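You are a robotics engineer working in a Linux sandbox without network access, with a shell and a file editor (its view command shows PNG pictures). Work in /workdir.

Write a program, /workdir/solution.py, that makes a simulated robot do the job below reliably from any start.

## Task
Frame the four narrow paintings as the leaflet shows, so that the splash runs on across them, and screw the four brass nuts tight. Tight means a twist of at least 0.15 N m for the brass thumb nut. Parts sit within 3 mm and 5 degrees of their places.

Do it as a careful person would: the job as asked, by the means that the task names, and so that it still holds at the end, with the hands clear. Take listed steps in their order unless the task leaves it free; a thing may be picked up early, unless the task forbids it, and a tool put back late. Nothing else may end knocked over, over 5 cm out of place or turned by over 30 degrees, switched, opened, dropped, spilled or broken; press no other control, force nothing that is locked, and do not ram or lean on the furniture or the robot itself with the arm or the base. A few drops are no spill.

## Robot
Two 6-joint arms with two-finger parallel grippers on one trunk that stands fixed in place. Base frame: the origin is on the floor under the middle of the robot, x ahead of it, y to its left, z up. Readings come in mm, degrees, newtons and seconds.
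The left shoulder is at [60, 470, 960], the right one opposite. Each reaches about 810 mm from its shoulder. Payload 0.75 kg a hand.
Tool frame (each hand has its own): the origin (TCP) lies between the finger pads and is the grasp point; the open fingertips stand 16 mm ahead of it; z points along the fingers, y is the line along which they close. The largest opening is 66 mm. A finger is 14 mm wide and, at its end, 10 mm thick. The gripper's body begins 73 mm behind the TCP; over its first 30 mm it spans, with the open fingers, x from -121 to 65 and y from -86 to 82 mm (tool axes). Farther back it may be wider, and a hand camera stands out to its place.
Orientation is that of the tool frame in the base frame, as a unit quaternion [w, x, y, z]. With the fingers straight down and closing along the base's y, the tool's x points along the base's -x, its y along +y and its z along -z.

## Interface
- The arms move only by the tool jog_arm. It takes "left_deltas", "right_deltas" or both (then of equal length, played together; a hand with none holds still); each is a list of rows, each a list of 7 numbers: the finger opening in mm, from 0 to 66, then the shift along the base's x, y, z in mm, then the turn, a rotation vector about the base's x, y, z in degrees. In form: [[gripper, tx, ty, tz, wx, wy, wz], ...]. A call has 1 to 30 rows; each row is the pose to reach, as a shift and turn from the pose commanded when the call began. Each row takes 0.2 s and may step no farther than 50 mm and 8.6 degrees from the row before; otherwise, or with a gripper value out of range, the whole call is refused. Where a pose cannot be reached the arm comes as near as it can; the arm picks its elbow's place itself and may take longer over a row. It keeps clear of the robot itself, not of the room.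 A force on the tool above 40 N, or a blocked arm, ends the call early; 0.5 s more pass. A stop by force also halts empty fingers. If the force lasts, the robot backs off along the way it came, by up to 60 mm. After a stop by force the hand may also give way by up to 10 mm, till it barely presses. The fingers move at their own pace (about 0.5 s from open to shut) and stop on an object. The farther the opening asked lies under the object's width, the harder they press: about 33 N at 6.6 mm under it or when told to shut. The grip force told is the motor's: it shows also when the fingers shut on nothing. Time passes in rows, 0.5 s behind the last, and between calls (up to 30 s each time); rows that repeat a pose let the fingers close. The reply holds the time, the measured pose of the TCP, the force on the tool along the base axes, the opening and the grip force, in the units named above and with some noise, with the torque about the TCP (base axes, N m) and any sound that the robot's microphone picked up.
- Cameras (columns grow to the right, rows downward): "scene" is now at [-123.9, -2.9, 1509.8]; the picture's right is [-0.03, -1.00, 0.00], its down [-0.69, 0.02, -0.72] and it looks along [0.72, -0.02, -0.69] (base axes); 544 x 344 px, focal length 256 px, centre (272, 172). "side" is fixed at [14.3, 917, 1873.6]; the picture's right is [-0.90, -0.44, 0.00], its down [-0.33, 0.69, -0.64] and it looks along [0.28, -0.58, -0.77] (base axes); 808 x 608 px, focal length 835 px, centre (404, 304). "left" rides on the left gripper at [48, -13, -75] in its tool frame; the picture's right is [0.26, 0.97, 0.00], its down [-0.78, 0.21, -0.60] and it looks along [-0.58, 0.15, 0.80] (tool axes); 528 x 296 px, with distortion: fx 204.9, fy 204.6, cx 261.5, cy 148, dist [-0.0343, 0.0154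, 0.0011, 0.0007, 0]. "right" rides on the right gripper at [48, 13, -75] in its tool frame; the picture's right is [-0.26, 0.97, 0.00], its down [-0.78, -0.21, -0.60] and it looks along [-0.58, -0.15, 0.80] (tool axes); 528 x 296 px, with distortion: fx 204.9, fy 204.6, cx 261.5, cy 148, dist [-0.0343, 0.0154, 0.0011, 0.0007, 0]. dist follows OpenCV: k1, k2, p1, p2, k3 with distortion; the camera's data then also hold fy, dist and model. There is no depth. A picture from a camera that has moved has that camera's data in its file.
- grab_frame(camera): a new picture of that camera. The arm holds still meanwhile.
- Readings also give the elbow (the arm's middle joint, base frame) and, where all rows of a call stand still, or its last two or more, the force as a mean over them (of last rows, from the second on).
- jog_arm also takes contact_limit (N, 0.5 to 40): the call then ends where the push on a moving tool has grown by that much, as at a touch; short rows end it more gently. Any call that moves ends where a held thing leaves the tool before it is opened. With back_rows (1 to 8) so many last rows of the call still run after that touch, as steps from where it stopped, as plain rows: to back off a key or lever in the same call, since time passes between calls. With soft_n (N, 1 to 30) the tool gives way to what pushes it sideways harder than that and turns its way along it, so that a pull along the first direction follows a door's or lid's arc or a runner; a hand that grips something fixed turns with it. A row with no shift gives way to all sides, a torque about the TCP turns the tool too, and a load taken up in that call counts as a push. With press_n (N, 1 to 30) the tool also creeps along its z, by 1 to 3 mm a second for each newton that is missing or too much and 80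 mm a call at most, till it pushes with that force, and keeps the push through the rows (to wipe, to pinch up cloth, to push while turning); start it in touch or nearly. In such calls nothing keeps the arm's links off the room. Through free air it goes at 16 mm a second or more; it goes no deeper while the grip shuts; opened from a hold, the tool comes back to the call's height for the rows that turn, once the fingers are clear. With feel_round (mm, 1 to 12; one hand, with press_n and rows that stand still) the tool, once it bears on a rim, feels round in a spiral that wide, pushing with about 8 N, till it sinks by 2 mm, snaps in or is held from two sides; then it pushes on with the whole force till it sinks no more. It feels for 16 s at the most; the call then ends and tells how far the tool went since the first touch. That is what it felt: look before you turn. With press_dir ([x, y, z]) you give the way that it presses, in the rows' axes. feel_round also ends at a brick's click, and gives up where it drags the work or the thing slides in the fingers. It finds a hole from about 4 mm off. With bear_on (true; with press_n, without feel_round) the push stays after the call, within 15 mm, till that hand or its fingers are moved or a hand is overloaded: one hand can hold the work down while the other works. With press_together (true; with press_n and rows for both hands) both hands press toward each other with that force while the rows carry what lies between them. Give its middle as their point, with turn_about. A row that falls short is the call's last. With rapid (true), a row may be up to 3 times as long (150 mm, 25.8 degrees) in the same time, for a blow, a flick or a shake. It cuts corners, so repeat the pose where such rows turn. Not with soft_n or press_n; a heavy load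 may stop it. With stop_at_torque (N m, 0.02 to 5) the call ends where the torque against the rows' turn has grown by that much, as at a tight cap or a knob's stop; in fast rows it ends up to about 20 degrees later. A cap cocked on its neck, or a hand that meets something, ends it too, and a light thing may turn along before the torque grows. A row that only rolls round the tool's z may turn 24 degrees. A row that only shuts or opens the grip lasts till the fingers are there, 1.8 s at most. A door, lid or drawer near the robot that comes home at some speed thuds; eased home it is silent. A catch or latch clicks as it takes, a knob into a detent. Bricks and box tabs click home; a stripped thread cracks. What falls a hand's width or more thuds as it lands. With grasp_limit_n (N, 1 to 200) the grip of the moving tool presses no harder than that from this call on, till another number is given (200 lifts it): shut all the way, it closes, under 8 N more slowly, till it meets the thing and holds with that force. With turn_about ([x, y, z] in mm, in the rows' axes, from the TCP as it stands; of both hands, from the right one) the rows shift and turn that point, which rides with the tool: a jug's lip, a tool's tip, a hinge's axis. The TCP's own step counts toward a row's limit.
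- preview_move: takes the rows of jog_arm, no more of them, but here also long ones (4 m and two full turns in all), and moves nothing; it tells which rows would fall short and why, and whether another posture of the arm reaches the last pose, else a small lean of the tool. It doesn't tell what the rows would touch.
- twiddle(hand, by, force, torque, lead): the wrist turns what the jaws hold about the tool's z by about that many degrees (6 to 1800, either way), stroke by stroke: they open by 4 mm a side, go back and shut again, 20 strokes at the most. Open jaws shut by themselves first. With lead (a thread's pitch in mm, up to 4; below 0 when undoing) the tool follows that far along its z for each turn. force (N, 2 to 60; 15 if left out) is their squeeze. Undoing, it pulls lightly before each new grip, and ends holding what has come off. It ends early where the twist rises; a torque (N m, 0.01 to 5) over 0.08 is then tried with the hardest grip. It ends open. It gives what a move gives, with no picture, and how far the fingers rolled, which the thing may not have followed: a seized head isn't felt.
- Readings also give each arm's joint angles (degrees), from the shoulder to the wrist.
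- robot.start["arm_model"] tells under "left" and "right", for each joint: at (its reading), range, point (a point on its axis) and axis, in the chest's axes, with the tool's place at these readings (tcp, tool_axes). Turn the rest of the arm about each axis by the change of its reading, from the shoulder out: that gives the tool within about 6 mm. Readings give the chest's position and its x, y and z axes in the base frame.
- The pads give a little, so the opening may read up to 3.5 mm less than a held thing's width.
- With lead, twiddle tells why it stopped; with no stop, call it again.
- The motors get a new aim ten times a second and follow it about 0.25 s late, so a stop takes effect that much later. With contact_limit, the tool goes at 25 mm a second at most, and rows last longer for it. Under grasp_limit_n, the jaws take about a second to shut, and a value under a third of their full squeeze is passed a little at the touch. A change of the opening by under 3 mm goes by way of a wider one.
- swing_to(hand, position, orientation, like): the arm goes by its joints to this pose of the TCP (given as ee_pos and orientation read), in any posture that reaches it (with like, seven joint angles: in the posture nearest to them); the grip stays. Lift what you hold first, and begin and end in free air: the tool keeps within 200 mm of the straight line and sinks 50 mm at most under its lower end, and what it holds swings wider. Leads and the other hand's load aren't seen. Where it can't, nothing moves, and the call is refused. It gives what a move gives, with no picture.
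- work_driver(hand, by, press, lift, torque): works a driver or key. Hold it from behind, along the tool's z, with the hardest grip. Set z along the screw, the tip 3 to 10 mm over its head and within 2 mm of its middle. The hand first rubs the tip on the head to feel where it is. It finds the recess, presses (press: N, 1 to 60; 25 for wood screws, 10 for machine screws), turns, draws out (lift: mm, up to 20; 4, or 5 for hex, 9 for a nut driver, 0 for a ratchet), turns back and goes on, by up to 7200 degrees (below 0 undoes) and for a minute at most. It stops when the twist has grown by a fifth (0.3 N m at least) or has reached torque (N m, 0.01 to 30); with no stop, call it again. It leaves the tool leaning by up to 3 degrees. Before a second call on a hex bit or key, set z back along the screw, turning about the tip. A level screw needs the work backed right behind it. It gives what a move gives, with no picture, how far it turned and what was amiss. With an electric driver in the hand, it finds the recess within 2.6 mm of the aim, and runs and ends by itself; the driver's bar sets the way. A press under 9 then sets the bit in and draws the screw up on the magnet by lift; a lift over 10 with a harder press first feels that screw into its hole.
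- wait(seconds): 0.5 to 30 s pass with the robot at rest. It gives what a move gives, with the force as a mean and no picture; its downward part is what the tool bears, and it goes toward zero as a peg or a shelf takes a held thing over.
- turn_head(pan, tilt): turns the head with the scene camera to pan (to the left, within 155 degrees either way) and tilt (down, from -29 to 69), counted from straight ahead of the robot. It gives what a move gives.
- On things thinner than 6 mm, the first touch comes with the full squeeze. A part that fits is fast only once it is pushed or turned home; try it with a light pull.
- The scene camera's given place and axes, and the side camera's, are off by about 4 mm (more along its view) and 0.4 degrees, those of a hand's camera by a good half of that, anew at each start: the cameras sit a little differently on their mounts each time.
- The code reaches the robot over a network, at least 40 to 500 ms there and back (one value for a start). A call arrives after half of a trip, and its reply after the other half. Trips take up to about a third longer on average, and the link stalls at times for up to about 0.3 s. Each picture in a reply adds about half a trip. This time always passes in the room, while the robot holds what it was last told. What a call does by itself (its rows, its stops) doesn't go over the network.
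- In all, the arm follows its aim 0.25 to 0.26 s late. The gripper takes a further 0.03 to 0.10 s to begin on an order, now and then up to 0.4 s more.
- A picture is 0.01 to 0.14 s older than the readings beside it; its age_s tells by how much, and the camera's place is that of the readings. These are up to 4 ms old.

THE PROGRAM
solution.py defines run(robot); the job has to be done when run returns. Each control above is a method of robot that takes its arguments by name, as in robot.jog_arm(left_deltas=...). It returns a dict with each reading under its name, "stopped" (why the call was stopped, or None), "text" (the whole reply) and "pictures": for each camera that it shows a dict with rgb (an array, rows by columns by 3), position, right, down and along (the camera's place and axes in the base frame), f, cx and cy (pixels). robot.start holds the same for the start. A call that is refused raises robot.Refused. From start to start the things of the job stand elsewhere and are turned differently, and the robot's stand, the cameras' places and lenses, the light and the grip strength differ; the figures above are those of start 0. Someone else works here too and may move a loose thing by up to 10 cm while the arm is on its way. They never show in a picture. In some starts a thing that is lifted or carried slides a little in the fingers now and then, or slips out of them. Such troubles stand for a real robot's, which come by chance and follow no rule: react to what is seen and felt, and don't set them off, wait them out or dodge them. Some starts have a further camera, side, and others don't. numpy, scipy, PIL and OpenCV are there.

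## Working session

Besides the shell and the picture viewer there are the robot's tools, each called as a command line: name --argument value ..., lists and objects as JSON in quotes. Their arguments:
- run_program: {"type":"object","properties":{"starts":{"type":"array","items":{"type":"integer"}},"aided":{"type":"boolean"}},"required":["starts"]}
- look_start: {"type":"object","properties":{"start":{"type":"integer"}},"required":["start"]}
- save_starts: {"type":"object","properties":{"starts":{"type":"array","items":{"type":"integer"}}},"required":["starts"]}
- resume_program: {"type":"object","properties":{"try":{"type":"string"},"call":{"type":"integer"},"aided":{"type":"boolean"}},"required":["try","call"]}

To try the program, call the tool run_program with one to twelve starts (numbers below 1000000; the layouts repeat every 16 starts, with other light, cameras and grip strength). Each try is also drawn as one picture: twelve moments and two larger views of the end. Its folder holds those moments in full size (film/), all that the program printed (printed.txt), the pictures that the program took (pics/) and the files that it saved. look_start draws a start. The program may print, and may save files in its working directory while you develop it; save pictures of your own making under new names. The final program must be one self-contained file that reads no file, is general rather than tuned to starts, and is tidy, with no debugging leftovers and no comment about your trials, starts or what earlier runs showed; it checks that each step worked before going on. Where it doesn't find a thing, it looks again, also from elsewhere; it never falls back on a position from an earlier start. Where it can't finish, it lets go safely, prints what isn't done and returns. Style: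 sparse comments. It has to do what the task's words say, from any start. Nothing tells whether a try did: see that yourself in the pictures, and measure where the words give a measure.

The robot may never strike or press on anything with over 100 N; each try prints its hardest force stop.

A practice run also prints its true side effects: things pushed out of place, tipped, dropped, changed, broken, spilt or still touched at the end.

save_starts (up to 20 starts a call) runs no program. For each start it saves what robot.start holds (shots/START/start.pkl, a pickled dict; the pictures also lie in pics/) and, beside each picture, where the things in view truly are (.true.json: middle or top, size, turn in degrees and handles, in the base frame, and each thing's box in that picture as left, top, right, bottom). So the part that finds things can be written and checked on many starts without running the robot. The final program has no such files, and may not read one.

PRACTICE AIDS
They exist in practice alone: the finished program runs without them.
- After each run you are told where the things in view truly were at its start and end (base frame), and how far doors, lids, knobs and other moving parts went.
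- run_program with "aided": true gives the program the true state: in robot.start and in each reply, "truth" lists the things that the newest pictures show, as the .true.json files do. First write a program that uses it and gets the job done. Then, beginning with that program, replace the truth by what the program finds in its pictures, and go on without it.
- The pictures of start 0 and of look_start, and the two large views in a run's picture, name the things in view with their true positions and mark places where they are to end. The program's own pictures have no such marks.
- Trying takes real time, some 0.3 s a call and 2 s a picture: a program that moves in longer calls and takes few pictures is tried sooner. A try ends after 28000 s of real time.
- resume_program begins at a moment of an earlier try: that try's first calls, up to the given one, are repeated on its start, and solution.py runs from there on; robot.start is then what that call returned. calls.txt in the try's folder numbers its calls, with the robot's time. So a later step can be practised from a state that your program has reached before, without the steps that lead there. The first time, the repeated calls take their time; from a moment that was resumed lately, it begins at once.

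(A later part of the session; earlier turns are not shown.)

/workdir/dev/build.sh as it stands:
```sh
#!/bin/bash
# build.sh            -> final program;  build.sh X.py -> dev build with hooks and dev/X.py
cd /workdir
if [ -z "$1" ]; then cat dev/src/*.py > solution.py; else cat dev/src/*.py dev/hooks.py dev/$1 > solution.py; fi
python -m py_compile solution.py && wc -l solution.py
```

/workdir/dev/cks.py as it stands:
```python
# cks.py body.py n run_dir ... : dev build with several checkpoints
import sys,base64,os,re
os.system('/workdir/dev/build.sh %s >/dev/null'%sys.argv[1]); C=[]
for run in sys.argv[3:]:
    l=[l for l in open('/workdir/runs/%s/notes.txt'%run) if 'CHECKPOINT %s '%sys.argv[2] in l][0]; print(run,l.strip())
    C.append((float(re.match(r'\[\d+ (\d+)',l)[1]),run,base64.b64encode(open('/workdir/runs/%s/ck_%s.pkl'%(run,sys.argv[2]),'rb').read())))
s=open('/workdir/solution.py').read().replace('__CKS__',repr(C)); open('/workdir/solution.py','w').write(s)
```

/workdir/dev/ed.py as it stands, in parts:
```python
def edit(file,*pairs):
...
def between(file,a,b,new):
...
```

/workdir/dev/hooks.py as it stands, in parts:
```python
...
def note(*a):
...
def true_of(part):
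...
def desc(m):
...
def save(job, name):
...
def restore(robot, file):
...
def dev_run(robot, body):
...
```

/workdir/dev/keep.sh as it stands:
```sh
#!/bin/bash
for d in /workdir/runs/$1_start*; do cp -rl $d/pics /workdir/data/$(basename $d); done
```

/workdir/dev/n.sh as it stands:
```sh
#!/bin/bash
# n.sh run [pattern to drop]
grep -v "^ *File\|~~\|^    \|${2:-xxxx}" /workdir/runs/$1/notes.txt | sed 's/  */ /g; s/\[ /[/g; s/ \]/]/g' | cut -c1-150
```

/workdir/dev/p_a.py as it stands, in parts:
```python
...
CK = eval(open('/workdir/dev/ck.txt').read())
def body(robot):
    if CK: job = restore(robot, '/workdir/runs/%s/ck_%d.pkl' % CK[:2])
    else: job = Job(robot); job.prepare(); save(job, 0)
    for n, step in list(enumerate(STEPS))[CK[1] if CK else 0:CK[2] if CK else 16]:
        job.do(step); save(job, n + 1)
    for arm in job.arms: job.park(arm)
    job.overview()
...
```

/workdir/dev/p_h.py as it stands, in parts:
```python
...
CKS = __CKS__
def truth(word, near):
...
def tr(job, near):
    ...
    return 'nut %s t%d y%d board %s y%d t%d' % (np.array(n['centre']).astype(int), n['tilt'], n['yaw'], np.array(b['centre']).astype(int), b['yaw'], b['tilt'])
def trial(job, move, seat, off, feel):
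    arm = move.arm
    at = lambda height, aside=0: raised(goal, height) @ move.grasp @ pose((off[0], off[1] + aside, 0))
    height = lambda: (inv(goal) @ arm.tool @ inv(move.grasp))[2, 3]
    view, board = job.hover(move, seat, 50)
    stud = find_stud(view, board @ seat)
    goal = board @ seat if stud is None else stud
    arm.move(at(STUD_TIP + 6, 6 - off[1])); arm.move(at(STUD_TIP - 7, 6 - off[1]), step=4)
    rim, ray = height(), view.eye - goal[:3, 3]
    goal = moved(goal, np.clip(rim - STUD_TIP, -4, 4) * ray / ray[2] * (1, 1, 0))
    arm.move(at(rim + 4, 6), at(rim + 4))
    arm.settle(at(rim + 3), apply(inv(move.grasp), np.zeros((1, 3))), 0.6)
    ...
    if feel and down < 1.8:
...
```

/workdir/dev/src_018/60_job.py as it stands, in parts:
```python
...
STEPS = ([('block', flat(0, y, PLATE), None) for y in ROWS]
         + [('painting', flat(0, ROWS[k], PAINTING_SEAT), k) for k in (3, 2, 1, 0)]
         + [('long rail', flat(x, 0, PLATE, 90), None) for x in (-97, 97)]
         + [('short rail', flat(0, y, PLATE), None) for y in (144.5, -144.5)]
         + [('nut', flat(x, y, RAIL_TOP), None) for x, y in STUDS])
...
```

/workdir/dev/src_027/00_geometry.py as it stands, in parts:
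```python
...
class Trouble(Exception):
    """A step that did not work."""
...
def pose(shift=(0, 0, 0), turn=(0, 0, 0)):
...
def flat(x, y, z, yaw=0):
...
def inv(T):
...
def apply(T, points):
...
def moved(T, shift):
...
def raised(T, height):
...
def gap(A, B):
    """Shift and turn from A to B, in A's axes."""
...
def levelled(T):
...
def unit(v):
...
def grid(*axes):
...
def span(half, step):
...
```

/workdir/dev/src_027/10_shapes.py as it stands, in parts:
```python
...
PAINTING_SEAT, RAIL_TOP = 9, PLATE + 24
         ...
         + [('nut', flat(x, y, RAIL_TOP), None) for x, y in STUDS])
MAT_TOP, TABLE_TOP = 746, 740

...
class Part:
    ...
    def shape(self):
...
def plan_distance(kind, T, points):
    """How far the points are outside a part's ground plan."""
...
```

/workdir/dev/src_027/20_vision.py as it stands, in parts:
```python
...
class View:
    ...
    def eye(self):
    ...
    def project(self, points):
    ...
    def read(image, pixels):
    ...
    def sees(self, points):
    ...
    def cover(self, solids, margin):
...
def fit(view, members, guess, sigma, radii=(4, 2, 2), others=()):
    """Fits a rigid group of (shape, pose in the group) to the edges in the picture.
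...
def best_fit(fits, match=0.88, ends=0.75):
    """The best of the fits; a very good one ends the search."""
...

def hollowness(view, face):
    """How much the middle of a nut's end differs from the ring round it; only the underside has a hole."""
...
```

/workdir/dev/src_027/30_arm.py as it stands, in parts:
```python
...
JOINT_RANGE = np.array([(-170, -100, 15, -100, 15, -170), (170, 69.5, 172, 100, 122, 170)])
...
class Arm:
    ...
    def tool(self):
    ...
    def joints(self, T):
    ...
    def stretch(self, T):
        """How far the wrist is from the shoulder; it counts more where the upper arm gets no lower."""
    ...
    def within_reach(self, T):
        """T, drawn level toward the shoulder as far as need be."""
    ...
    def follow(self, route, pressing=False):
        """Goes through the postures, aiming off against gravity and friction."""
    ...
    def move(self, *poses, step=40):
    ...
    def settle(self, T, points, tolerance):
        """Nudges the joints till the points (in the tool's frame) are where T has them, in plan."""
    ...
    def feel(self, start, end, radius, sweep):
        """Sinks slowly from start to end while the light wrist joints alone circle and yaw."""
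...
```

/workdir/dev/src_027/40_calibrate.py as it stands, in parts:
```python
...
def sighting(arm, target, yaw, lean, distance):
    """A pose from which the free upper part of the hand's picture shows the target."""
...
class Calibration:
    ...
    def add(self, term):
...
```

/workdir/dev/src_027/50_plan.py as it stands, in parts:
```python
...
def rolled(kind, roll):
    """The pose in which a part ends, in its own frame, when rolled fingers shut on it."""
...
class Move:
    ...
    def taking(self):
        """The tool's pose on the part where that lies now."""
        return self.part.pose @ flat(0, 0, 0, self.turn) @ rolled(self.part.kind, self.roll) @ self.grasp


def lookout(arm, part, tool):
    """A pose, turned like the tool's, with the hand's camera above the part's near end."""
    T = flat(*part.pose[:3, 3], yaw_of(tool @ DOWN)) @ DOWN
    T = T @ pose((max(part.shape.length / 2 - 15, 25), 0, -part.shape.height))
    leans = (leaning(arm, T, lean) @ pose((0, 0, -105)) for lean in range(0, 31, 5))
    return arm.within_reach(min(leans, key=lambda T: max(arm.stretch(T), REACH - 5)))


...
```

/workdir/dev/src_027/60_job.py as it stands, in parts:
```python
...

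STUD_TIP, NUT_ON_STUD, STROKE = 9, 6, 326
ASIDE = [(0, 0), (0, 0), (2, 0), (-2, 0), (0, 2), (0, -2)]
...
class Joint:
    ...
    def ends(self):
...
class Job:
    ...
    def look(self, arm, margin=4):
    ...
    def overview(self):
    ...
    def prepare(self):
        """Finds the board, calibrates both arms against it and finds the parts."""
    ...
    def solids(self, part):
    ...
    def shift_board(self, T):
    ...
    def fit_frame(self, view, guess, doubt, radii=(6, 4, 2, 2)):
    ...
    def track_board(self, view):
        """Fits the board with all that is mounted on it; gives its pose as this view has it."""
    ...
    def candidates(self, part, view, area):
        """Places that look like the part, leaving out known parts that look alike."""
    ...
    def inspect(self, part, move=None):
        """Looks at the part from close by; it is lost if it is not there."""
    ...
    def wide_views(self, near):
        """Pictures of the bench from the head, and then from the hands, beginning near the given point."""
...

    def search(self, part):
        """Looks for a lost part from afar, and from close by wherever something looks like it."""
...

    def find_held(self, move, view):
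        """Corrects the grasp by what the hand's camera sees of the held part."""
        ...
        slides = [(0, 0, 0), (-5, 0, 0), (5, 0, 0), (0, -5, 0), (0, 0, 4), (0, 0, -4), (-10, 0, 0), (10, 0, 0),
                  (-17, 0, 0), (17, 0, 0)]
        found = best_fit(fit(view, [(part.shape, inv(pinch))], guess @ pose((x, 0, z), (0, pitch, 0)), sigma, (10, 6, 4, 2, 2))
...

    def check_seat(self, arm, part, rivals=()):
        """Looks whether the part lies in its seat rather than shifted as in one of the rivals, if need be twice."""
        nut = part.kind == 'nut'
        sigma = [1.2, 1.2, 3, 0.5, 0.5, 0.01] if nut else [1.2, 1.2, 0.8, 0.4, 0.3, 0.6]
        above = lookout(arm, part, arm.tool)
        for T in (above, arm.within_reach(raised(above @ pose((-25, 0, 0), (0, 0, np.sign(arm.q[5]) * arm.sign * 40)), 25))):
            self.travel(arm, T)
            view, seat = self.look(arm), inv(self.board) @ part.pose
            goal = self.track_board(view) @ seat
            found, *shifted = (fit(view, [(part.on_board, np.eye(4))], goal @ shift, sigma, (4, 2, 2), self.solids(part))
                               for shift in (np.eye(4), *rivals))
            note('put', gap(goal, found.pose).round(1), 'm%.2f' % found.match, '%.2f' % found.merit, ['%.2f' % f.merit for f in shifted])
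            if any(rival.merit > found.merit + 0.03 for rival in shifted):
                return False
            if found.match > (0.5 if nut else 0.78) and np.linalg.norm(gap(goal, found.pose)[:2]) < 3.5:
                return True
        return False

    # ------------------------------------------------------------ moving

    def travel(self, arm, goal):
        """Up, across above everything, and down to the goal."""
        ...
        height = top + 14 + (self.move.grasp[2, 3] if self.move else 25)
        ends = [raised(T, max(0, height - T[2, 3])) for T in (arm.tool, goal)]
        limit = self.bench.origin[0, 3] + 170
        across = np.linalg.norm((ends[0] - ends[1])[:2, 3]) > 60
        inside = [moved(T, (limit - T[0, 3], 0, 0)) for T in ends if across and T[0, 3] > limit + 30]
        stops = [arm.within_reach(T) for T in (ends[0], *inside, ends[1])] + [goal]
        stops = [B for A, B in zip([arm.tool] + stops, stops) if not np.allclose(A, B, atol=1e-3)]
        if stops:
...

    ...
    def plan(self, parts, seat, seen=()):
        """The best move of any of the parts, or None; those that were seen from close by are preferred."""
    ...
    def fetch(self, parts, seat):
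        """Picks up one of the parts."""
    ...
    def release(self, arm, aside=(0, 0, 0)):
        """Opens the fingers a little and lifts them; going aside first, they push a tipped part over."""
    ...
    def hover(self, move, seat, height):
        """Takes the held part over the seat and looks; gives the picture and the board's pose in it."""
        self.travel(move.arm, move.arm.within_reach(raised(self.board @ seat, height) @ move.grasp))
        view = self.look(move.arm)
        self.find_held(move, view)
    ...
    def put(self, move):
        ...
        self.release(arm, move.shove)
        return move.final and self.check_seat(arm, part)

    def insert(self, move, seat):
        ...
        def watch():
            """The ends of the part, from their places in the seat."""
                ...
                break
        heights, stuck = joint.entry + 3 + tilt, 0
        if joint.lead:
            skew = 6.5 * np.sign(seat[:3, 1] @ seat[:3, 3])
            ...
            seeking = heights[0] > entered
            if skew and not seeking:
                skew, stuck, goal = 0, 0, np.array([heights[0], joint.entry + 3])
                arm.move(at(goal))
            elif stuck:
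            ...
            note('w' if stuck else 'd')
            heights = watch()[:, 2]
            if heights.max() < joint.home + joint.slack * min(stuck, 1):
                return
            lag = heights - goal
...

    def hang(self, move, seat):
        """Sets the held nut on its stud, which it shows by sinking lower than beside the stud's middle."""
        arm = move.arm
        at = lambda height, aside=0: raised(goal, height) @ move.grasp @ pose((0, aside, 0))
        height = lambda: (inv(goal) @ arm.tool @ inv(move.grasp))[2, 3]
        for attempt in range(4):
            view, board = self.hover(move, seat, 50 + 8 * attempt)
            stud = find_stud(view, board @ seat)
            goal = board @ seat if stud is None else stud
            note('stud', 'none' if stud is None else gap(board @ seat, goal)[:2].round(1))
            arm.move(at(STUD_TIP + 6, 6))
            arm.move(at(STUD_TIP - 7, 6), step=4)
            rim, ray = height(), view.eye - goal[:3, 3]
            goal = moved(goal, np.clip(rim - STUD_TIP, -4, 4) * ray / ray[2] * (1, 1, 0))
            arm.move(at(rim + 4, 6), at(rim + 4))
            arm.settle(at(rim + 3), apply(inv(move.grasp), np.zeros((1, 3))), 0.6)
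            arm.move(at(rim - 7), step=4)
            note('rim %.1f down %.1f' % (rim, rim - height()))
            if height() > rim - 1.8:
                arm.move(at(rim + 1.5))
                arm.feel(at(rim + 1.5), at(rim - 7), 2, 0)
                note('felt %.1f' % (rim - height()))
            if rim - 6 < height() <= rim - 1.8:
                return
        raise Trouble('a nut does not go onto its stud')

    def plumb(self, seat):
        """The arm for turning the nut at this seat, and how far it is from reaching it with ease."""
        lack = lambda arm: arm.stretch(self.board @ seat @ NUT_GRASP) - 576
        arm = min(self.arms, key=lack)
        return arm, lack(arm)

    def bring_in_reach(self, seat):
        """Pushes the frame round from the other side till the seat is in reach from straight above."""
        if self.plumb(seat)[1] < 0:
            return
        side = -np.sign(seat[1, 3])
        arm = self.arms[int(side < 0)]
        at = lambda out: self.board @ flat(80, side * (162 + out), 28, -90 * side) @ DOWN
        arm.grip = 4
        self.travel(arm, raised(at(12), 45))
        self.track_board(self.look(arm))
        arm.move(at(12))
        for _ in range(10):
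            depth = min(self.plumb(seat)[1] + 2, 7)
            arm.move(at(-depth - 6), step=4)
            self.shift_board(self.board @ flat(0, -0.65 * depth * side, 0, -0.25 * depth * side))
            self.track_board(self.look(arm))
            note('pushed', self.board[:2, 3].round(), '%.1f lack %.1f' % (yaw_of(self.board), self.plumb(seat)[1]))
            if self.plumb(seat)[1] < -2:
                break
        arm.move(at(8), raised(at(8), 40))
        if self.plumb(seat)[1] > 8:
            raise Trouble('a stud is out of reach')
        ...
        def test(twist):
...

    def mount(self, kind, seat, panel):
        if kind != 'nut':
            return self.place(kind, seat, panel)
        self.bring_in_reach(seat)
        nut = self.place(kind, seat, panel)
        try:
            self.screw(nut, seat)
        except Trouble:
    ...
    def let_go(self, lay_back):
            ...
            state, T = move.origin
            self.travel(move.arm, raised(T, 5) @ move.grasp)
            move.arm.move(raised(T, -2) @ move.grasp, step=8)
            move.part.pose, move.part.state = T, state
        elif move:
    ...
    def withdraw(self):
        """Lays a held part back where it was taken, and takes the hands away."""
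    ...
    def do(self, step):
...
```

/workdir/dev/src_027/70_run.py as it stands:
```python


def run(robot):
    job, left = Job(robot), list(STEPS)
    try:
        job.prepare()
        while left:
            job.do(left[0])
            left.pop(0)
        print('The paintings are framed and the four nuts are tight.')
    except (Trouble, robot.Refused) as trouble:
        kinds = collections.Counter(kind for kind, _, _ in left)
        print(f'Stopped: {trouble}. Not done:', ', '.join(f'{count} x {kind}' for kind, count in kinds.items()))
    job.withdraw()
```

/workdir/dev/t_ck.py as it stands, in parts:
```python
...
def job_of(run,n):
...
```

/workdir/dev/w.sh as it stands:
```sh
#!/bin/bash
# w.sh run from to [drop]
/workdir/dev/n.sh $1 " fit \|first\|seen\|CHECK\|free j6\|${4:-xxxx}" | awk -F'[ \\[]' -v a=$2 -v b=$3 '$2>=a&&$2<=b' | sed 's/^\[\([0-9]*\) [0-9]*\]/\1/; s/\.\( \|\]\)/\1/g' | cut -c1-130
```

```bash
cd /workdir; dev/keep.sh 028
python - <<'E'
exec(open('dev/ed.py').read())
between('src/60_job.py','    def hang(self, move, seat):','    def plumb(self, seat):','''    def hang(self, move, seat):
        """Sets the held nut on its stud and starts the thread. It sinks lower there than beside the stud's middle."""
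        arm = move.arm
        at = lambda height, aside=0: raised(goal, height) @ move.grasp @ pose((0, aside, 0))
        height = lambda: (inv(goal) @ arm.tool @ inv(move.grasp))[2, 3]
        for attempt in range(5):
            view, board = self.hover(move, seat, 50 + 5 * attempt)
            stud = find_stud(view, board @ seat)
            goal = board @ seat if stud is None else stud
            note('stud', 'none' if stud is None else gap(board @ seat, goal)[:2].round(1))
            arm.move(at(STUD_TIP + 6, 6))
            arm.move(at(STUD_TIP - 7, 6), step=4)
            rim, ray = height(), view.eye - goal[:3, 3]
            goal = moved(goal, np.clip(rim - STUD_TIP, -4, 4) * ray / ray[2] * (1, 1, 0))
            goal = moved(goal, 2 * unit(ray * (1, 1, 0)) * (0, 0, 1, -1, 0)[attempt])
            arm.move(at(rim + 4, 6), at(rim + 4))
            arm.settle(at(rim + 3), apply(inv(move.grasp), np.zeros((1, 3))), 0.6)
            arm.move(at(rim - 7), step=4)
            note('rim %.1f down %.1f' % (rim, rim - height()))
            if height() > rim - 2.5:
                arm.move(at(rim + 1.5))
                arm.feel(at(rim + 1.5), at(rim - 7), 2, 0)
                note('felt %.1f' % (rim - height()))
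            if self.starts_thread(move):
                return
        raise Trouble('a nut does not go onto its stud')

    def starts_thread(self, move):
        """Turns the held nut a little and tries it with a light pull: if it is fast, the frame comes along."""
        arm = move.arm
        nut = levelled(arm.tool @ inv(move.grasp))
        grasp = inv(nut) @ arm.tool
        arm.follow([arm.joints(nut @ flat(0, 0, -4, -turn) @ grasp) for turn in np.linspace(0, FIRST_TURN, 7)], pressing=True)
        low, before = arm.tool, self.look(arm)
        arm.move(raised(low, 9), step=4)
        after = self.look(arm)
        before.cover([apply(low @ inv(move.grasp), move.part.shape.corners)], 8)
        points = apply(nut, grid(span(50, 2), span(50, 2), [-NUT_ON_STUD]))
        points = points[(plan_distance('board', self.board, points) < 4) & before.sees(points)]
        points = points[before.read(before.free, after.project(points)) > 0.99]
        seen = before.read(before.smooth, before.project(points))
        along, left = (np.square(after.read(after.smooth, view.project(points)) - seen).sum() for view in (before, after))
        note('pull', len(points), '%.1f' % (arm.tool - low)[2, 3], 'along %.1f left %.1f' % tuple(np.sqrt(np.array([along, left]) / max(len(points), 1))))
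        if along < left:
            arm.move(low, step=4)
        return along < left

''')
edit('src/60_job.py',("STUD_TIP, NUT_ON_STUD, STROKE = 9, 6, 326","STUD_TIP, NUT_ON_STUD, FIRST_TURN, STROKE = 9, 6, 24, 326"))
s=open('dev/p_h.py').read()
s=s[:s.index('def trial(')]+'''OFF = [0, 0]
_stud = find_stud
def find_stud(view, seat):
    T = _stud(view, seat); T = seat if T is None else T
    return moved(T, JOB.move.arm.tool[:3, :3] @ (*OFF, 0))
_starts = Job.starts_thread
def starts(job, move):
    r = _starts(job, move); note('TRIAL', OFF, FIRST_TURN, r, tr(job, move.arm.tool[:3, 3])); LAST[0] = r
    return True
Job.starts_thread = starts; LAST = [0]
def body(robot):
    global JOB, FIRST_TURN
    name, blob = min(CKS, key=lambda c: abs(c[0] - robot.start['time']))[1:]
    open('ck_in.pkl', 'wb').write(base64.b64decode(blob)); JOB = job = restore(robot, 'ck_in.pkl'); save(job, 0)
    job.overview()
    seat = STEPS[12][1]
    job.bring_in_reach(seat)
    nuts = [p for p in job.parts if p.kind == 'nut' and p.state == 'loose' and np.linalg.norm(np.array(truth('nut', p.pose[:3, 3])['centre'])[:2] - p.pose[:2, 3]) < 22]
    job.fetch(nuts, seat); move = job.move; arm = move.arm; note('MOVE', desc(move))
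    seat = inv(job.board) @ move.goal
    for *off, FIRST_TURN in [(0, 0, 24), (4, 0, 24), (-1, 0, 12), (-5, 0, 24), (-1, 0, 24), (0, 4, 24), (-1, 0, 24), (0, -4, 24), (0, 0, 24), (-2, 0, 12)]:
        OFF[:] = off
        job.hang(move, seat)
        if LAST[0] or truth('backboard', arm.tool[:3, 3])['centre'][2] > 766:
            if not LAST[0]: arm.move(raised(arm.tool, -9))
            nut = levelled(arm.tool @ inv(move.grasp)); grasp = inv(nut) @ arm.tool
            arm.follow([arm.joints(nut @ flat(0, 0, turn / 15, turn) @ grasp) for turn in np.linspace(0, 80, 12)])
            arm.move(raised(arm.tool, 5)); job.look(arm); note('UNDONE', tr(job, arm.tool[:3, 3]))
            if truth('backboard', arm.tool[:3, 3])['centre'][2] > 766: break
def run(robot): dev_run(robot, body)
'''
open('dev/p_h.py','w').write(s)
E
python dev/cks.py p_h.py 12 027_start97 >/dev/null; python -c "import solution"
```

```text
(no output)
```

resume_program --try "027_start97" --call 381 --aided true

```text
start 97: the program ran to its end; ended at 964 s after 166 calls; force stops 0; side effects: fr cap1 is still touched; picture: runs/029_start97/film.png
truly, at the start (base frame, mm): frame backboard middle [403.0, -5.0, 765.0], turned -90.0 degrees; mounting block middle [313.0, -260.0, 753.0], turned -90.0 degrees; narrow painting middle [489.0, 270.0, 754.0], turned 0.0 degrees; mounting block middle [428.0, -320.0, 753.0], turned 2.0 degrees; narrow painting middle [301.0, 248.0, 754.0], turned -12.0 degrees; mounting block middle [459.0, -510.0, 751.0], turned -121.0 degrees; narrow painting middle [630.0, 299.0, 754.0], turned -152.0 degrees; mounting block middle [584.0, -256.0, 753.0], turned 119.0 degrees; narrow painting middle [406.0, 270.0, 754.0], turned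 0.0 degrees; long frame rail middle [552.0, -5.0, 758.0], turned -90.0 degrees; short frame rail middle [423.0, -368.0, 758.0], turned 0.0 degrees; long frame rail middle [602.0, -5.0, 758.0], turned -90.0 degrees; short frame rail middle [423.0, -420.0, 758.0], turned 0.0 degrees; brass thumb nut middle [629.0, 415.0, 754.0], turned -162.0 degrees; brass thumb nut middle [420.0, 471.0, 748.0], turned -59.0 degrees; brass thumb nut middle [369.0, 470.0, 748.0], turned 47.0 degrees
truly, at the end (base frame, mm): frame backboard middle [398.0, -2.0, 765.0], turned -87.0 degrees; narrow painting middle [393.0, 95.0, 763.0], turned -87.0 degrees; narrow painting middle [396.0, 30.0, 763.0], turned -87.0 degrees; narrow painting middle [400.0, -35.0, 763.0], turned -87.0 degrees; narrow painting middle [403.0, -99.0, 763.0], turned -87.0 degrees; long frame rail middle [301.0, -8.0, 764.0], turned -87.0 degrees; short frame rail middle [406.0, -147.0, 764.0], turned 3.0 degrees; long frame rail middle [495.0, 3.0, 764.0], turned -87.0 degrees; short frame rail middle [390.0, 142.0, 764.0], turned -177.0 degrees; brass thumb nut middle [629.0, 415.0, 754.0], turned -162.0 degrees; brass thumb nut middle [488.0, 147.0, 800.0], turned -129.0 degrees; brass thumb nut middle [369.0, 470.0, 748.0], turned 47.0 degrees; brass thumb nut middle [341.0, 416.0, 754.0], turned -72.0 degrees; framing board middle [448.0, -5.0, 743.0], turned -90.0 degrees; frame leaflet middle [745.0, -5.0, 873.0], turned -90.0 degrees; teal t-shirt middle [300.0, -845.0, 762.0]
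calls 166 sim 964 real 891
```

```bash
cd /workdir; grep -h "TRIAL\|MOVE\|UNDONE\|\] pull\|\] rim\|felt" runs/029_start97/notes.txt | cut -d']' -f2- | cut -c1-200
```

```text
 MOVE nut left p1 o1 r0 c2 at [422. 477. 739.]
 rim 6.4 down 1.3
 felt 4.8
 pull 460 0.5 along 14.7 left 33.9
 TRIAL [0, 0] 24 True nut [498 141 790] t0 y-119 board [404  -5 766] y-89 t0
 UNDONE nut [498 142 800] t0 y-56 board [404  -5 765] y-89 t0
 rim 5.9 down 2.5
 pull 414 10.0 along 78.9 left 12.4
 TRIAL [4, 0] 24 False nut [496 146 802] t2 y-136 board [404  -5 765] y-89 t0
 rim 3.5 down 2.9
 pull 430 1.2 along 15.7 left 18.8
 TRIAL [-1, 0] 12 True nut [495 143 791] t0 y-129 board [402  -4 766] y-88 t0
 UNDONE nut [495 141 800] t0 y-49 board [403  -4 765] y-89 t0
 rim 4.5 down 1.3
 felt 4.5
 pull 489 2.9 along 18.4 left 31.5
 TRIAL [-5, 0] 24 True nut [497 142 793] t1 y-142 board [403  -5 767] y-89 t1
 UNDONE nut [496 138 803] t0 y-62 board [403  -5 765] y-89 t0
 rim 4.3 down 1.7
 felt 3.5
 pull 417 0.8 along 12.6 left 29.7
 TRIAL [-1, 0] 24 True nut [492 144 790] t0 y-142 board [400  -4 766] y-88 t0
 UNDONE nut [492 142 802] t0 y-63 board [401  -4 765] y-88 t0
 rim 5.1 down -0.0
 felt -0.5
 pull 380 11.0 along 105.1 left 23.0
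 TRIAL [0, 4] 24 False nut [497 146 804] t1 y-142 board [401  -4 765] y-88 t0
 rim 4.9 down 0.5
 felt 3.3
 pull 462 2.1 along 4.4 left 12.4
 TRIAL [-1, 0] 24 True nut [491 145 792] t0 y-142 board [400  -3 766] y-88 t0
 UNDONE nut [490 143 800] t0 y-62 board [400  -3 765] y-88 t0
 rim 4.6 down 0.2
 felt -0.5
 pull 543 8.0 along 72.5 left 30.9
 TRIAL [0, -4] 24 False nut [487 142 801] t1 y-142 board [400  -3 765] y-88 t0
 rim 5.5 down 0.0
 felt 3.1
 pull 427 0.9 along 22.7 left 31.0
 TRIAL [0, 0] 24 True nut [488 147 791] t0 y-142 board [398  -3 766] y-87 t0
 UNDONE nut [486 145 799] t0 y-62 board [399  -3 765] y-87 t0
 rim 6.9 down 4.6
 pull 468 10.0 along 87.2 left 13.8
 TRIAL [-2, 0] 12 False nut [488 147 800] t0 y-129 board [398  -2 765] y-87 t0
```

```bash
cd /workdir; dev/keep.sh 029
python - <<'E'
exec(open('dev/ed.py').read())
J='src/60_job.py'
edit(J,("NUT_ON_STUD, FIRST_TURN, STROKE = 9, 6, 24, 326","NUT_ON_STUD, FIRST_TURN, STROKE = 9, 6, 32, 326"))
between(J,'    def starts_thread(self, move):','    def plumb(self, seat):','''    def starts_thread(self, move):
        """Turns the held nut a little and tries it with a light pull: if it is fast, it stays with the frame."""
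        arm = move.arm
        nut = levelled(arm.tool @ inv(move.grasp))
        way = [nut @ flat(0, 0, -4, -turn) @ inv(nut) @ arm.tool for turn in np.linspace(0, FIRST_TURN, 9)]
        arm.follow([np.clip(arm.joints(T), *JOINT_RANGE) for T in way], pressing=True)
        low, before = arm.tool, self.look(arm)
        arm.move(raised(low, 9), step=4)
        note('pull %.1f' % (arm.tool - low)[2, 3])
        if (arm.tool - low)[2, 3] > 3.5:
            before.cover([apply(nut, move.part.shape.corners)], 8)
            points = apply(nut, grid(span(50, 2), span(50, 2), [-NUT_ON_STUD]))
            if not comes_along(points[plan_distance('board', self.board, points) < 4], before, self.look(arm)):
                return False
        arm.move(low, step=4)
        return True

''')
edit('src/20_vision.py',('''def hollowness(view, face):''','''def comes_along(points, before, after):
    """Whether what lay at the points has moved with the camera between two pictures, rather than stayed."""
    points = points[before.sees(points) & (before.read(before.free, after.project(points)) > 0.99)]
    seen = before.read(before.smooth, before.project(points))
    along, stayed = (np.square(after.read(after.smooth, view.project(points)) - seen).sum() for view in (before, after))
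    note('along %.1f stayed %.1f' % tuple(np.sqrt(np.array([along, stayed]) / max(len(points), 1))), len(points))
    return along < stayed


def hollowness(view, face):'''))
# seats
between(J,'    def check_seat(self, arm, part, rivals=()):','    # ------------------------------------------------------------ moving','''    def check_seat(self, arm, part, rivals=()):
        """Looks whether the part lies in its seat rather than shifted as in one of the rivals, if need be twice."""
        above = lookout(arm, part, arm.tool)
        for T in (above, arm.within_reach(raised(above @ pose((-25, 0, 0), (0, 0, np.sign(arm.q[5]) * arm.sign * 40)), 25))):
            self.travel(arm, T)
            view, seat = self.look(arm), inv(self.board) @ part.pose
            goal = self.track_board(view) @ seat
            if part.kind == 'nut':
                return find_stud(view, raised(goal, RAIL_TOP - seat[2, 3])) is None
            found, *shifted = (fit(view, [(part.on_board, np.eye(4))], goal @ shift, [1.2, 1.2, 0.8, 0.4, 0.3, 0.6],
                                   others=self.solids(part)) for shift in (np.eye(4), *rivals))
            note('put', gap(goal, found.pose).round(1), 'm%.2f' % found.match, '%.2f' % found.merit, ['%.2f' % f.merit for f in shifted])
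            if any(rival.merit > found.merit + 0.03 for rival in shifted):
                return False
            if found.match > 0.78 and np.linalg.norm(gap(goal, found.pose)[:2]) < 3.5:
                return True
        return False

''')
edit(J,("        return move.final and self.check_seat(arm, part)","        return move.final and (part.kind == 'nut' or self.check_seat(arm, part))"),
# carry
("""        ends = [raised(T, max(0, height - T[2, 3])) for T in (arm.tool, goal)]
""","""        ends = [raised(T, max(0, height - T[2, 3])) for T in (arm.tool, goal)]
"""),
("""        stops = [arm.within_reach(T) for T in (ends[0], *inside, ends[1])] + [goal]
""","""        way = [self.move.carried(T) if self.move and across else T for T in (ends[0], *inside, ends[1])]
        stops = [arm.within_reach(T) for T in (ends[0], *way)] + [goal]
"""),
("""        self.travel(move.arm, move.arm.within_reach(raised(self.board @ seat, height) @ move.grasp))
""","""        self.travel(move.arm, move.arm.within_reach(move.carried(raised(self.board @ seat, height) @ move.grasp)))
"""),
("""                  (-17, 0, 0), (17, 0, 0)]""","""                  (-17, 0, 0), (17, 0, 0), (0, 0, 10), (0, 0, 16), (0, 0, 22), (10, 0, 10), (25, 0, 6)]"""),
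("""            self.travel(move.arm, raised(T, 5) @ move.grasp)
            move.arm.move(raised(T, -2) @ move.grasp, step=8)
""","""            self.travel(move.arm, move.carried(raised(T, 25) @ move.grasp))
            self.find_held(move, self.look(move.arm))
            move.arm.move(raised(T, 8) @ move.grasp, raised(T, -2) @ move.grasp, step=8)
"""),
# far end astray
("""        heights, stuck = joint.entry + 3 + tilt, 0
""","""        heights, stuck, astray = joint.entry + 3 + tilt, 0, False
"""),
("""            if skew and not seeking:
                skew, stuck, goal = 0, 0, np.array([heights[0], joint.entry + 3])
""","""            if (skew or astray) and not seeking:
                skew, stuck, goal = 0, 0, np.array([max(heights[0], joint.entry - 14), joint.entry + 3])
"""),
("""            heights = watch()[:, 2]
            if heights.max() < joint.home + joint.slack * min(stuck, 1):
""","""            _, across, heights = watch().T
            astray = joint.lead and abs(across[1]) > 6 and heights[1] < entered
            if not astray and heights.max() < joint.home + joint.slack * min(stuck, 1):
"""),
# pushing
("""        self.travel(arm, raised(at(12), 45))
        self.track_board(self.look(arm))
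        arm.move(at(12))
""","""        self.travel(arm, raised(at(12), 45))
        arm.move(at(12))
"""),
("""            self.shift_board(self.board @ flat(0, -0.65 * depth * side, 0, -0.25 * depth * side))
            self.track_board(self.look(arm))
""","""            view, guess = self.look(arm), self.board @ flat(0, -0.65 * depth * side, 0, -0.25 * depth * side)
            found = best_fit((self.fit_frame(view, guess @ pose((0, y, 0)), 2) for y in (0, -4, 4, -8, 8)), 0.8, 0)
            self.shift_board(found.pose if found.match > 0.6 else guess)
"""),
("""            if self.plumb(seat)[1] < -2:
                break
        arm.move(at(8), raised(at(8), 40))
""","""            if self.plumb(seat)[1] < -2 or found.match <= 0.6:
                break
        arm.move(at(8), raised(at(8), 40))
        arm.grip = 66
        self.travel(arm, sighting(arm, apply(self.board, (0, 70 * side, 30)), 0, (0, 0), 260))
        self.track_board(self.look(arm))
"""),
# review
('''    def mount(self, kind, seat, panel):
        if kind != 'nut':
''','''    def mount(self, kind, seat, panel):
        """Does a step. A painting that was mounted before is looked at anew, since it is easily knocked askew."""
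        for part in self.parts:
            if part.kind == 'painting' and (part.panel, part.state) == (panel, 'mounted'):
                part.state = 'lost'
        if kind != 'nut':
'''))
between(J,'    def search(self, part):','    def find_held(self, move, view):','''    def leads(self, part):
        """Places that look like a lost part from afar; for a nut, those on the gold paintings come last."""
        later = []
        for view in self.wide_views(part.pose[:3, 3]):
            view.cover([self.bench.leaflet] * bool(view.eye[2] > 1300), 0)
            places = self.candidates(part, view, self.bench.area)
            painted = [part.name == 'nut' and plan_distance('board', self.board, T[None, :3, 3])[0] < -25 for T in places]
            later += list(itertools.compress(places, painted))[:2]
            yield from list(itertools.compress(places, np.logical_not(painted)))[:3]
        yield from later

    def search(self, part):
        """Looks for a lost part from close by, wherever something looks like it."""
        tried = []
        for T in self.leads(part):
            if all(np.linalg.norm(T[:2, 3] - place) > 20 for place in tried):
                tried.append(T[:2, 3])
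                part.kind, part.pose = part.name, T
                note('try', part.kind, T[:3, 3].round())
                if self.inspect(part):
                    part.state = 'staged'
                    return

''')
edit('src/50_plan.py',('''        return self.part.pose @ flat(0, 0, 0, self.turn) @ rolled(self.part.kind, self.roll) @ self.grasp
''','''        return self.part.pose @ flat(0, 0, 0, self.turn) @ rolled(self.part.kind, self.roll) @ self.grasp

    def carried(self, T):
        """The tool's pose T, pitched so that a rail's far end may droop without touching anything."""
        if 'rail' not in self.part.kind:
            return T
        far = -self.grasp[0, :3] * np.sign(self.grasp[0, 0])
        pitch = 10 - np.degrees(np.arcsin(T[2, :3] @ far))
        return raised(T @ pose(turn=(0, -pitch, 0)), 0.7 * max(pitch, 0))
'''))
edit('src/10_shapes.py',("MAT_TOP, TABLE_TOP = 746, 740","ORDER = [*range(12), *range(4, 8), *range(12, 16), *range(4, 8)]  # the paintings are checked twice more\nMAT_TOP, TABLE_TOP = 746, 740"))
open('dev/src/70_run.py','w').write('''def run(robot):
    job, left = Job(robot), set(ORDER)
    try:
        job.prepare()
        for number in ORDER:
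            left.add(number)
            job.do(STEPS[number])
            left.remove(number)
        print('The paintings are framed and the four nuts are tight.')
    except (Trouble, robot.Refused) as trouble:
        kinds = collections.Counter(STEPS[number][0] for number in sorted(left))
        print(f'Stopped: {trouble}. Not done:', ', '.join(f'{count} x {kind}' for kind, count in kinds.items()))
    job.withdraw()
''')
s=open('dev/p_a.py').read().replace("list(enumerate(STEPS))[CK[1] if CK else 0:CK[2] if CK else 16]","list(enumerate(STEPS[k] for k in ORDER))[CK[1] if CK else 0:CK[2] if CK else 99]"); open('dev/p_a.py','w').write(s)
E
cat > dev/t_x.py <<'E'
exec(open('/workdir/dev/t_ck.py').read())
job=job_of('027_start97',8)
for k in (8,9):
    m=job.plan([p for p in job.parts if p.kind=='long rail'],STEPS[k][1]); T=m.taking; C=m.carried(T)
    print(desc(m), apply(C@inv(m.grasp),[(-154,0,0),(154,0,0)]).round(0).tolist(), apply(T@inv(m.grasp),[(-154,0,0),(154,0,0)]).round(0).tolist(), np.allclose(m.carried(C),C))
    H=m.carried(raised(m.goal,63)@m.grasp); print(m.arm.stretch(H), m.arm.joints(H).round(), m.arm.stretch(C))
# regrip of a painting in the closed frame
job=job_of('027_start106',12)
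for p in job.parts:
    if p.kind=='painting':
        seat=inv(job.board)@p.pose; old=p.pose; p.pose=p.pose@pose((-4,0,6),(0,-6,0)); p.state='staged'
        m=job.plan([p],seat); print(p.panel, m and desc(m)); p.pose=old; p.state='mounted'
E
python dev/t_x.py
```

```text
R p20 o114 r0 c3 [[556.0, -146.0, 747.0], [556.0, 157.0, 800.0]] [[556.0, -152.0, 746.0], [556.0, 156.0, 746.0]] True
350.4860121930608 [ 45.  14. 121.  46.  30. -83.] 555.0965638578239
R p20 o114 r0 c3 [[556.0, -146.0, 747.0], [556.0, 157.0, 800.0]] [[556.0, -152.0, 746.0], [556.0, 156.0, 746.0]] True
504.6939472565465 [ 29.  38.  78.  35.  52. -81.] 555.0965638578239
3 R p0 o37 r0 c3
2 R p0 o37 r0 c1
1 L p0 o37 r0 c1
0 L p0 o37 r0 c3
```

```bash
cd /workdir; grep -h -B2 "\] put" runs/027_start*/notes.txt runs/021_start*/notes.txt >/dev/null; python - <<'E'
import glob,re,numpy as np
V=[]
for f in glob.glob('/workdir/runs/02[17]_start*/notes.txt'):
    for l in open(f):
        m=re.match(r'\[(\d+) \d+\] > (\S+) (\S+) (\S+) (\S+) (\S+)',l)
        if m and int(m[1])>245:
            v=list(map(float,m.groups()[1:]))
            if v[4]<15.5 and abs(v[3])>4: print(f.split('/')[3],l.strip())
E
cat > dev/p_k.py <<'E'
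import os, base64
CKS = __CKS__
def body(robot):
    name, blob = min(CKS, key=lambda c: abs(c[0] - robot.start['time']))[1:]
    open('ck_in.pkl', 'wb').write(base64.b64decode(blob)); job = restore(robot, 'ck_in.pkl'); save(job, 0)
    job.overview()
    part = [p for p in job.parts if p.panel == 0][0]; seat = inv(job.board) @ part.pose; part.state = 'staged'
    job.fetch([part], seat); move = job.move; arm = move.arm; T = arm.tool
    arm.move(raised(T, 16)); arm.move(moved(T, (-5, 0, 16))); arm.move(moved(T, (-5, 0, 9))); job.release(arm)
    part.state, part.pose = 'mounted', job.board @ seat
    job.look(arm); note('KNOCKED', true_of(part))
    for n in ORDER[12:]: note('STEP', n); job.do(STEPS[n])
    job.overview()
def run(robot): dev_run(robot, body)
E
python dev/cks.py p_k.py 12 027_start97 >/dev/null; python -c "import solution"
```

```text
027_start107 [282 468] > -0.3 0.3 29.9 5.8 8.9 m0.93
027_start107 [285 476] > 1.8 0.0 29.1 4.7 7.5 m0.89
027_start107 [291 493] > -0.2 -0.2 31.3 8.1 8.1 m0.97
027_start100 [316 659] > -8.1 -2.7 40.8 -14.7 -0.6 m0.98
021_start50 [295 536] > -2.3 -3.9 32.1 -13.6 4.7 m0.92
021_start50 [298 545] > -1.8 -4.0 32.0 -13.3 3.5 m0.90
021_start50 [301 554] > 0.7 -4.5 32.1 -13.0 3.3 m0.92
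021_start50 [304 563] > -2.6 -5.5 32.3 -14.0 3.0 m0.92
021_start50 [307 572] > -1.0 -1.5 32.9 -12.1 1.4 m0.91
```

resume_program --try "027_start97" --call 381 --aided true

```text
start 97: the program ran to its end; ended at 1761 s after 458 calls; force stops 3, the hardest at 48 N; side effects: none; picture: runs/030_start97/film.png
truly, at the start (base frame, mm): frame backboard middle [403.0, -5.0, 765.0], turned -90.0 degrees; mounting block middle [313.0, -260.0, 753.0], turned -90.0 degrees; narrow painting middle [489.0, 270.0, 754.0], turned 0.0 degrees; mounting block middle [428.0, -320.0, 753.0], turned 2.0 degrees; narrow painting middle [301.0, 248.0, 754.0], turned -12.0 degrees; mounting block middle [459.0, -510.0, 751.0], turned -121.0 degrees; narrow painting middle [630.0, 299.0, 754.0], turned -152.0 degrees; mounting block middle [584.0, -256.0, 753.0], turned 119.0 degrees; narrow painting middle [406.0, 270.0, 754.0], turned 0.0 degrees; long frame rail middle [552.0, -5.0, 758.0], turned -90.0 degrees; short frame rail middle [423.0, -368.0, 758.0], turned 0.0 degrees; long frame rail middle [602.0, -5.0, 758.0], turned -90.0 degrees; short frame rail middle [423.0, -420.0, 758.0], turned 0.0 degrees; brass thumb nut middle [629.0, 415.0, 754.0], turned -162.0 degrees; brass thumb nut middle [420.0, 471.0, 748.0], turned -59.0 degrees; brass thumb nut middle [369.0, 470.0, 748.0], turned 47.0 degrees
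truly, at the end (base frame, mm): frame backboard middle [403.0, -3.0, 765.0], turned -92.0 degrees; narrow painting middle [407.0, 95.0, 763.0], turned -92.0 degrees; narrow painting middle [404.0, 30.0, 763.0], turned -92.0 degrees; narrow painting middle [402.0, -35.0, 763.0], turned -92.0 degrees; narrow painting middle [400.0, -100.0, 763.0], turned -92.0 degrees; long frame rail middle [306.0, 1.0, 764.0], turned -92.0 degrees; short frame rail middle [398.0, -147.0, 764.0], turned -2.0 degrees; long frame rail middle [500.0, -6.0, 764.0], turned -92.0 degrees; short frame rail middle [408.0, 142.0, 764.0], turned 178.0 degrees; brass thumb nut middle [301.0, -144.0, 784.0], turned 101.0 degrees; brass thumb nut middle [505.0, 138.0, 784.0], turned -121.0 degrees; brass thumb nut middle [311.0, 145.0, 784.0], turned -33.0 degrees; brass thumb nut middle [495.0, -150.0, 784.0], turned -166.0 degrees; teal t-shirt middle [300.0, -845.0, 762.0]
truly, parts that move: light switch rocker turns from -7 (shut) to 7 (open) degrees: 7 at the start, 7 to 7 on the way, 7 at the end
calls 458 sim 1761 real 3948
```

```bash
cd /workdir; dev/keep.sh 030; dev/w.sh 030_start97 0 999 "face\|roll\|=> True nut\|plan nut" | tr '\n' ';' | cut -c1-3800
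```

```text
2 plan painting left p0 o37 r0 c3 at [407 99 755];4 => True painting y0 true [404 92 763] y-89 t0;4 plan painting left p0 o37 r0 c3 at [408 99 755];6 => True painting y0 true [404 92 763] y-89 t0;8 grip 49.4 [0.9 -0.4 -3.3];14 KNOCKED [399 93 769] y-89 t6;14 STEP 4;17 put [-0 0.7 -0.2 0 -0.2 -0.2] m1.00 1.00 ['0.53', '0.36', '0.73'];17 STEP 5;19 put [0.5 -0.7 -0.4 0.1 -0.1 -0] m1.00 1.00 ['0.62', '0.44', '0.74'];19 STEP 6;22 put [0.1 -1.6 -0.3 0 0.1 0.2] m1.00 1.00 ['0.49', '0.66', '0.55'];22 STEP 7;24 put [0 -0.8 0.4 0 -0 -0.3] m0.47 0.42 ['0.80', '0.42', '0.93'];26 try painting [397 99 767];28 => True painting y1 true [399 93 769] y-89 t6;28 plan painting left p0 o37 r0 c3 at [395 100 760];30 => False painting y1 true [399 93 769] y-89 t6;30 => True painting y0 true [399 93 769] y-89 t6;30 plan painting left p0 o37 r0 c3 at [395 100 760];32 => True painting y0 true [399 93 769] y-89 t6;34 grip 49.2 [-0.4 0.1 -3];38 > -2.8 1.8 17.1 1.5 17.0 m0.89;42 d;43 > -0.3 0.2 7.7 -0.2 10.1 m0.87;44 d;45 > 1.2 -1.3 0.8 -1.2 0.4 m0.89;49 put [0.8 -0.6 -0.5 -0 0.1 -0.1] m1.00 1.00 [];49 STEP 12;57 grip 20.1 [-2.8 -3.2 -3];59 stud [-0.2 -0.3];66 rim 5.0 down 0.6;68 felt 4.1;71 pull 10.4;72 along 82.4 stayed 17.1 463;74 stud [-0.4 -0.5];79 rim -0.1 down -1.2;81 felt 0.1;84 pull 8.4;85 along 101.2 stayed 14.7 469;87 stud [-0.7 -0.7];96 rim -0.5 down -0.4;98 felt -0.5;101 pull 8.5;102 along 130.4 stayed 16.2 485;104 stud [-0.8 -0.3];109 rim 2.4 down 1.8;111 felt 1.9;114 pull 10.6;115 along 132.4 stayed 21.5 489;117 stud [-1.1 -0.1];126 rim 3.4 down 1.1;128 felt 1.1;131 pull 7.6;132 along 115.1 stayed 13.5 460;132 TROUBLE a nut does not go onto its stud;135 STOP jog_arm stopped in row 7 (left hand): the force on the tool passed its limit at 40 N (the readings are from after the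 sto;135 TROUBLE in withdraw the left arm stopped in row 7 (left hand): the force on the tool passed its limit at 40 N (the readings ar;138 STOP jog_arm stopped in row 5 (left hand): the force on the tool passed its limit at 48 N (the readings are from after the sto;138 TROUBLE in withdraw the left arm stopped in row 5 (left hand): the force on the tool passed its limit at 48 N (the readings ar;141 STOP jog_arm stopped in row 6 (left hand): the force on the tool passed its limit at 42 N (the readings are from after the sto;141 TROUBLE in withdraw the left arm stopped in row 6 (left hand): the force on the tool passed its limit at 42 N (the readings ar;146 try nut [391 469 740];152 rival fallen nut m0.29 e0.22;152 => False nut y0 true [364 473 748] y44 t0;158 grip 20.0 [0.6 0.2 -0.3];160 stud [-0.7 -0.7];168 rim 5.2 down 3.0;171 pull 2.5;206 STEP 13;213 grip 20.5 [0.3 0.6 0.3];222 rival fallen nut m0.81 e0.78;224 rival fallen nut m0.76 e0.72;226 grip 20.3 [0.1 -0.5 -0.2];228 stud [-0.9 0.5];237 rim 7.7 down -1.3;239 felt 3.6;242 pull 0.5;291 STEP 14;300 grip 20.0 [-1.7 -2.1 -2.9];302 stud [0.3 0.1];310 rim 5.7 down 0.3;312 felt 3.8;315 pull 4.1;316 along 7.3 stayed 16.0 419;354 STEP 15;361 grip 19.5 [1.3 0 -1.5];374 grip 20.0 [0.1 -1.2 -0.1];376 stud [-0.2 -1.2];380 rim 8.5 down 2.9;383 pull 4.0;384 along 6.9 stayed 17.6 327;446 STEP 4;448 put [-0 0.5 0.4 0 0.1 -0.3] m1.00 1.00 ['0.63', '0.67', '0.64'];448 STEP 5;450 put [0.1 -0.1 -0.3 0.1 0.1 -0.2] m1.00 1.00 ['0.48', '0.71', '0.39'];450 STEP 6;454 put [0.1 0.2 0 0 0 -0.1] m1.00 1.00 ['0.55', '0.68', '0.55'];454 STEP 7;456 put [0.2 0.3 -0.2 -0 0 0.2] m1.00 1.00 ['0.43', '0.74', '0.43'];
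```

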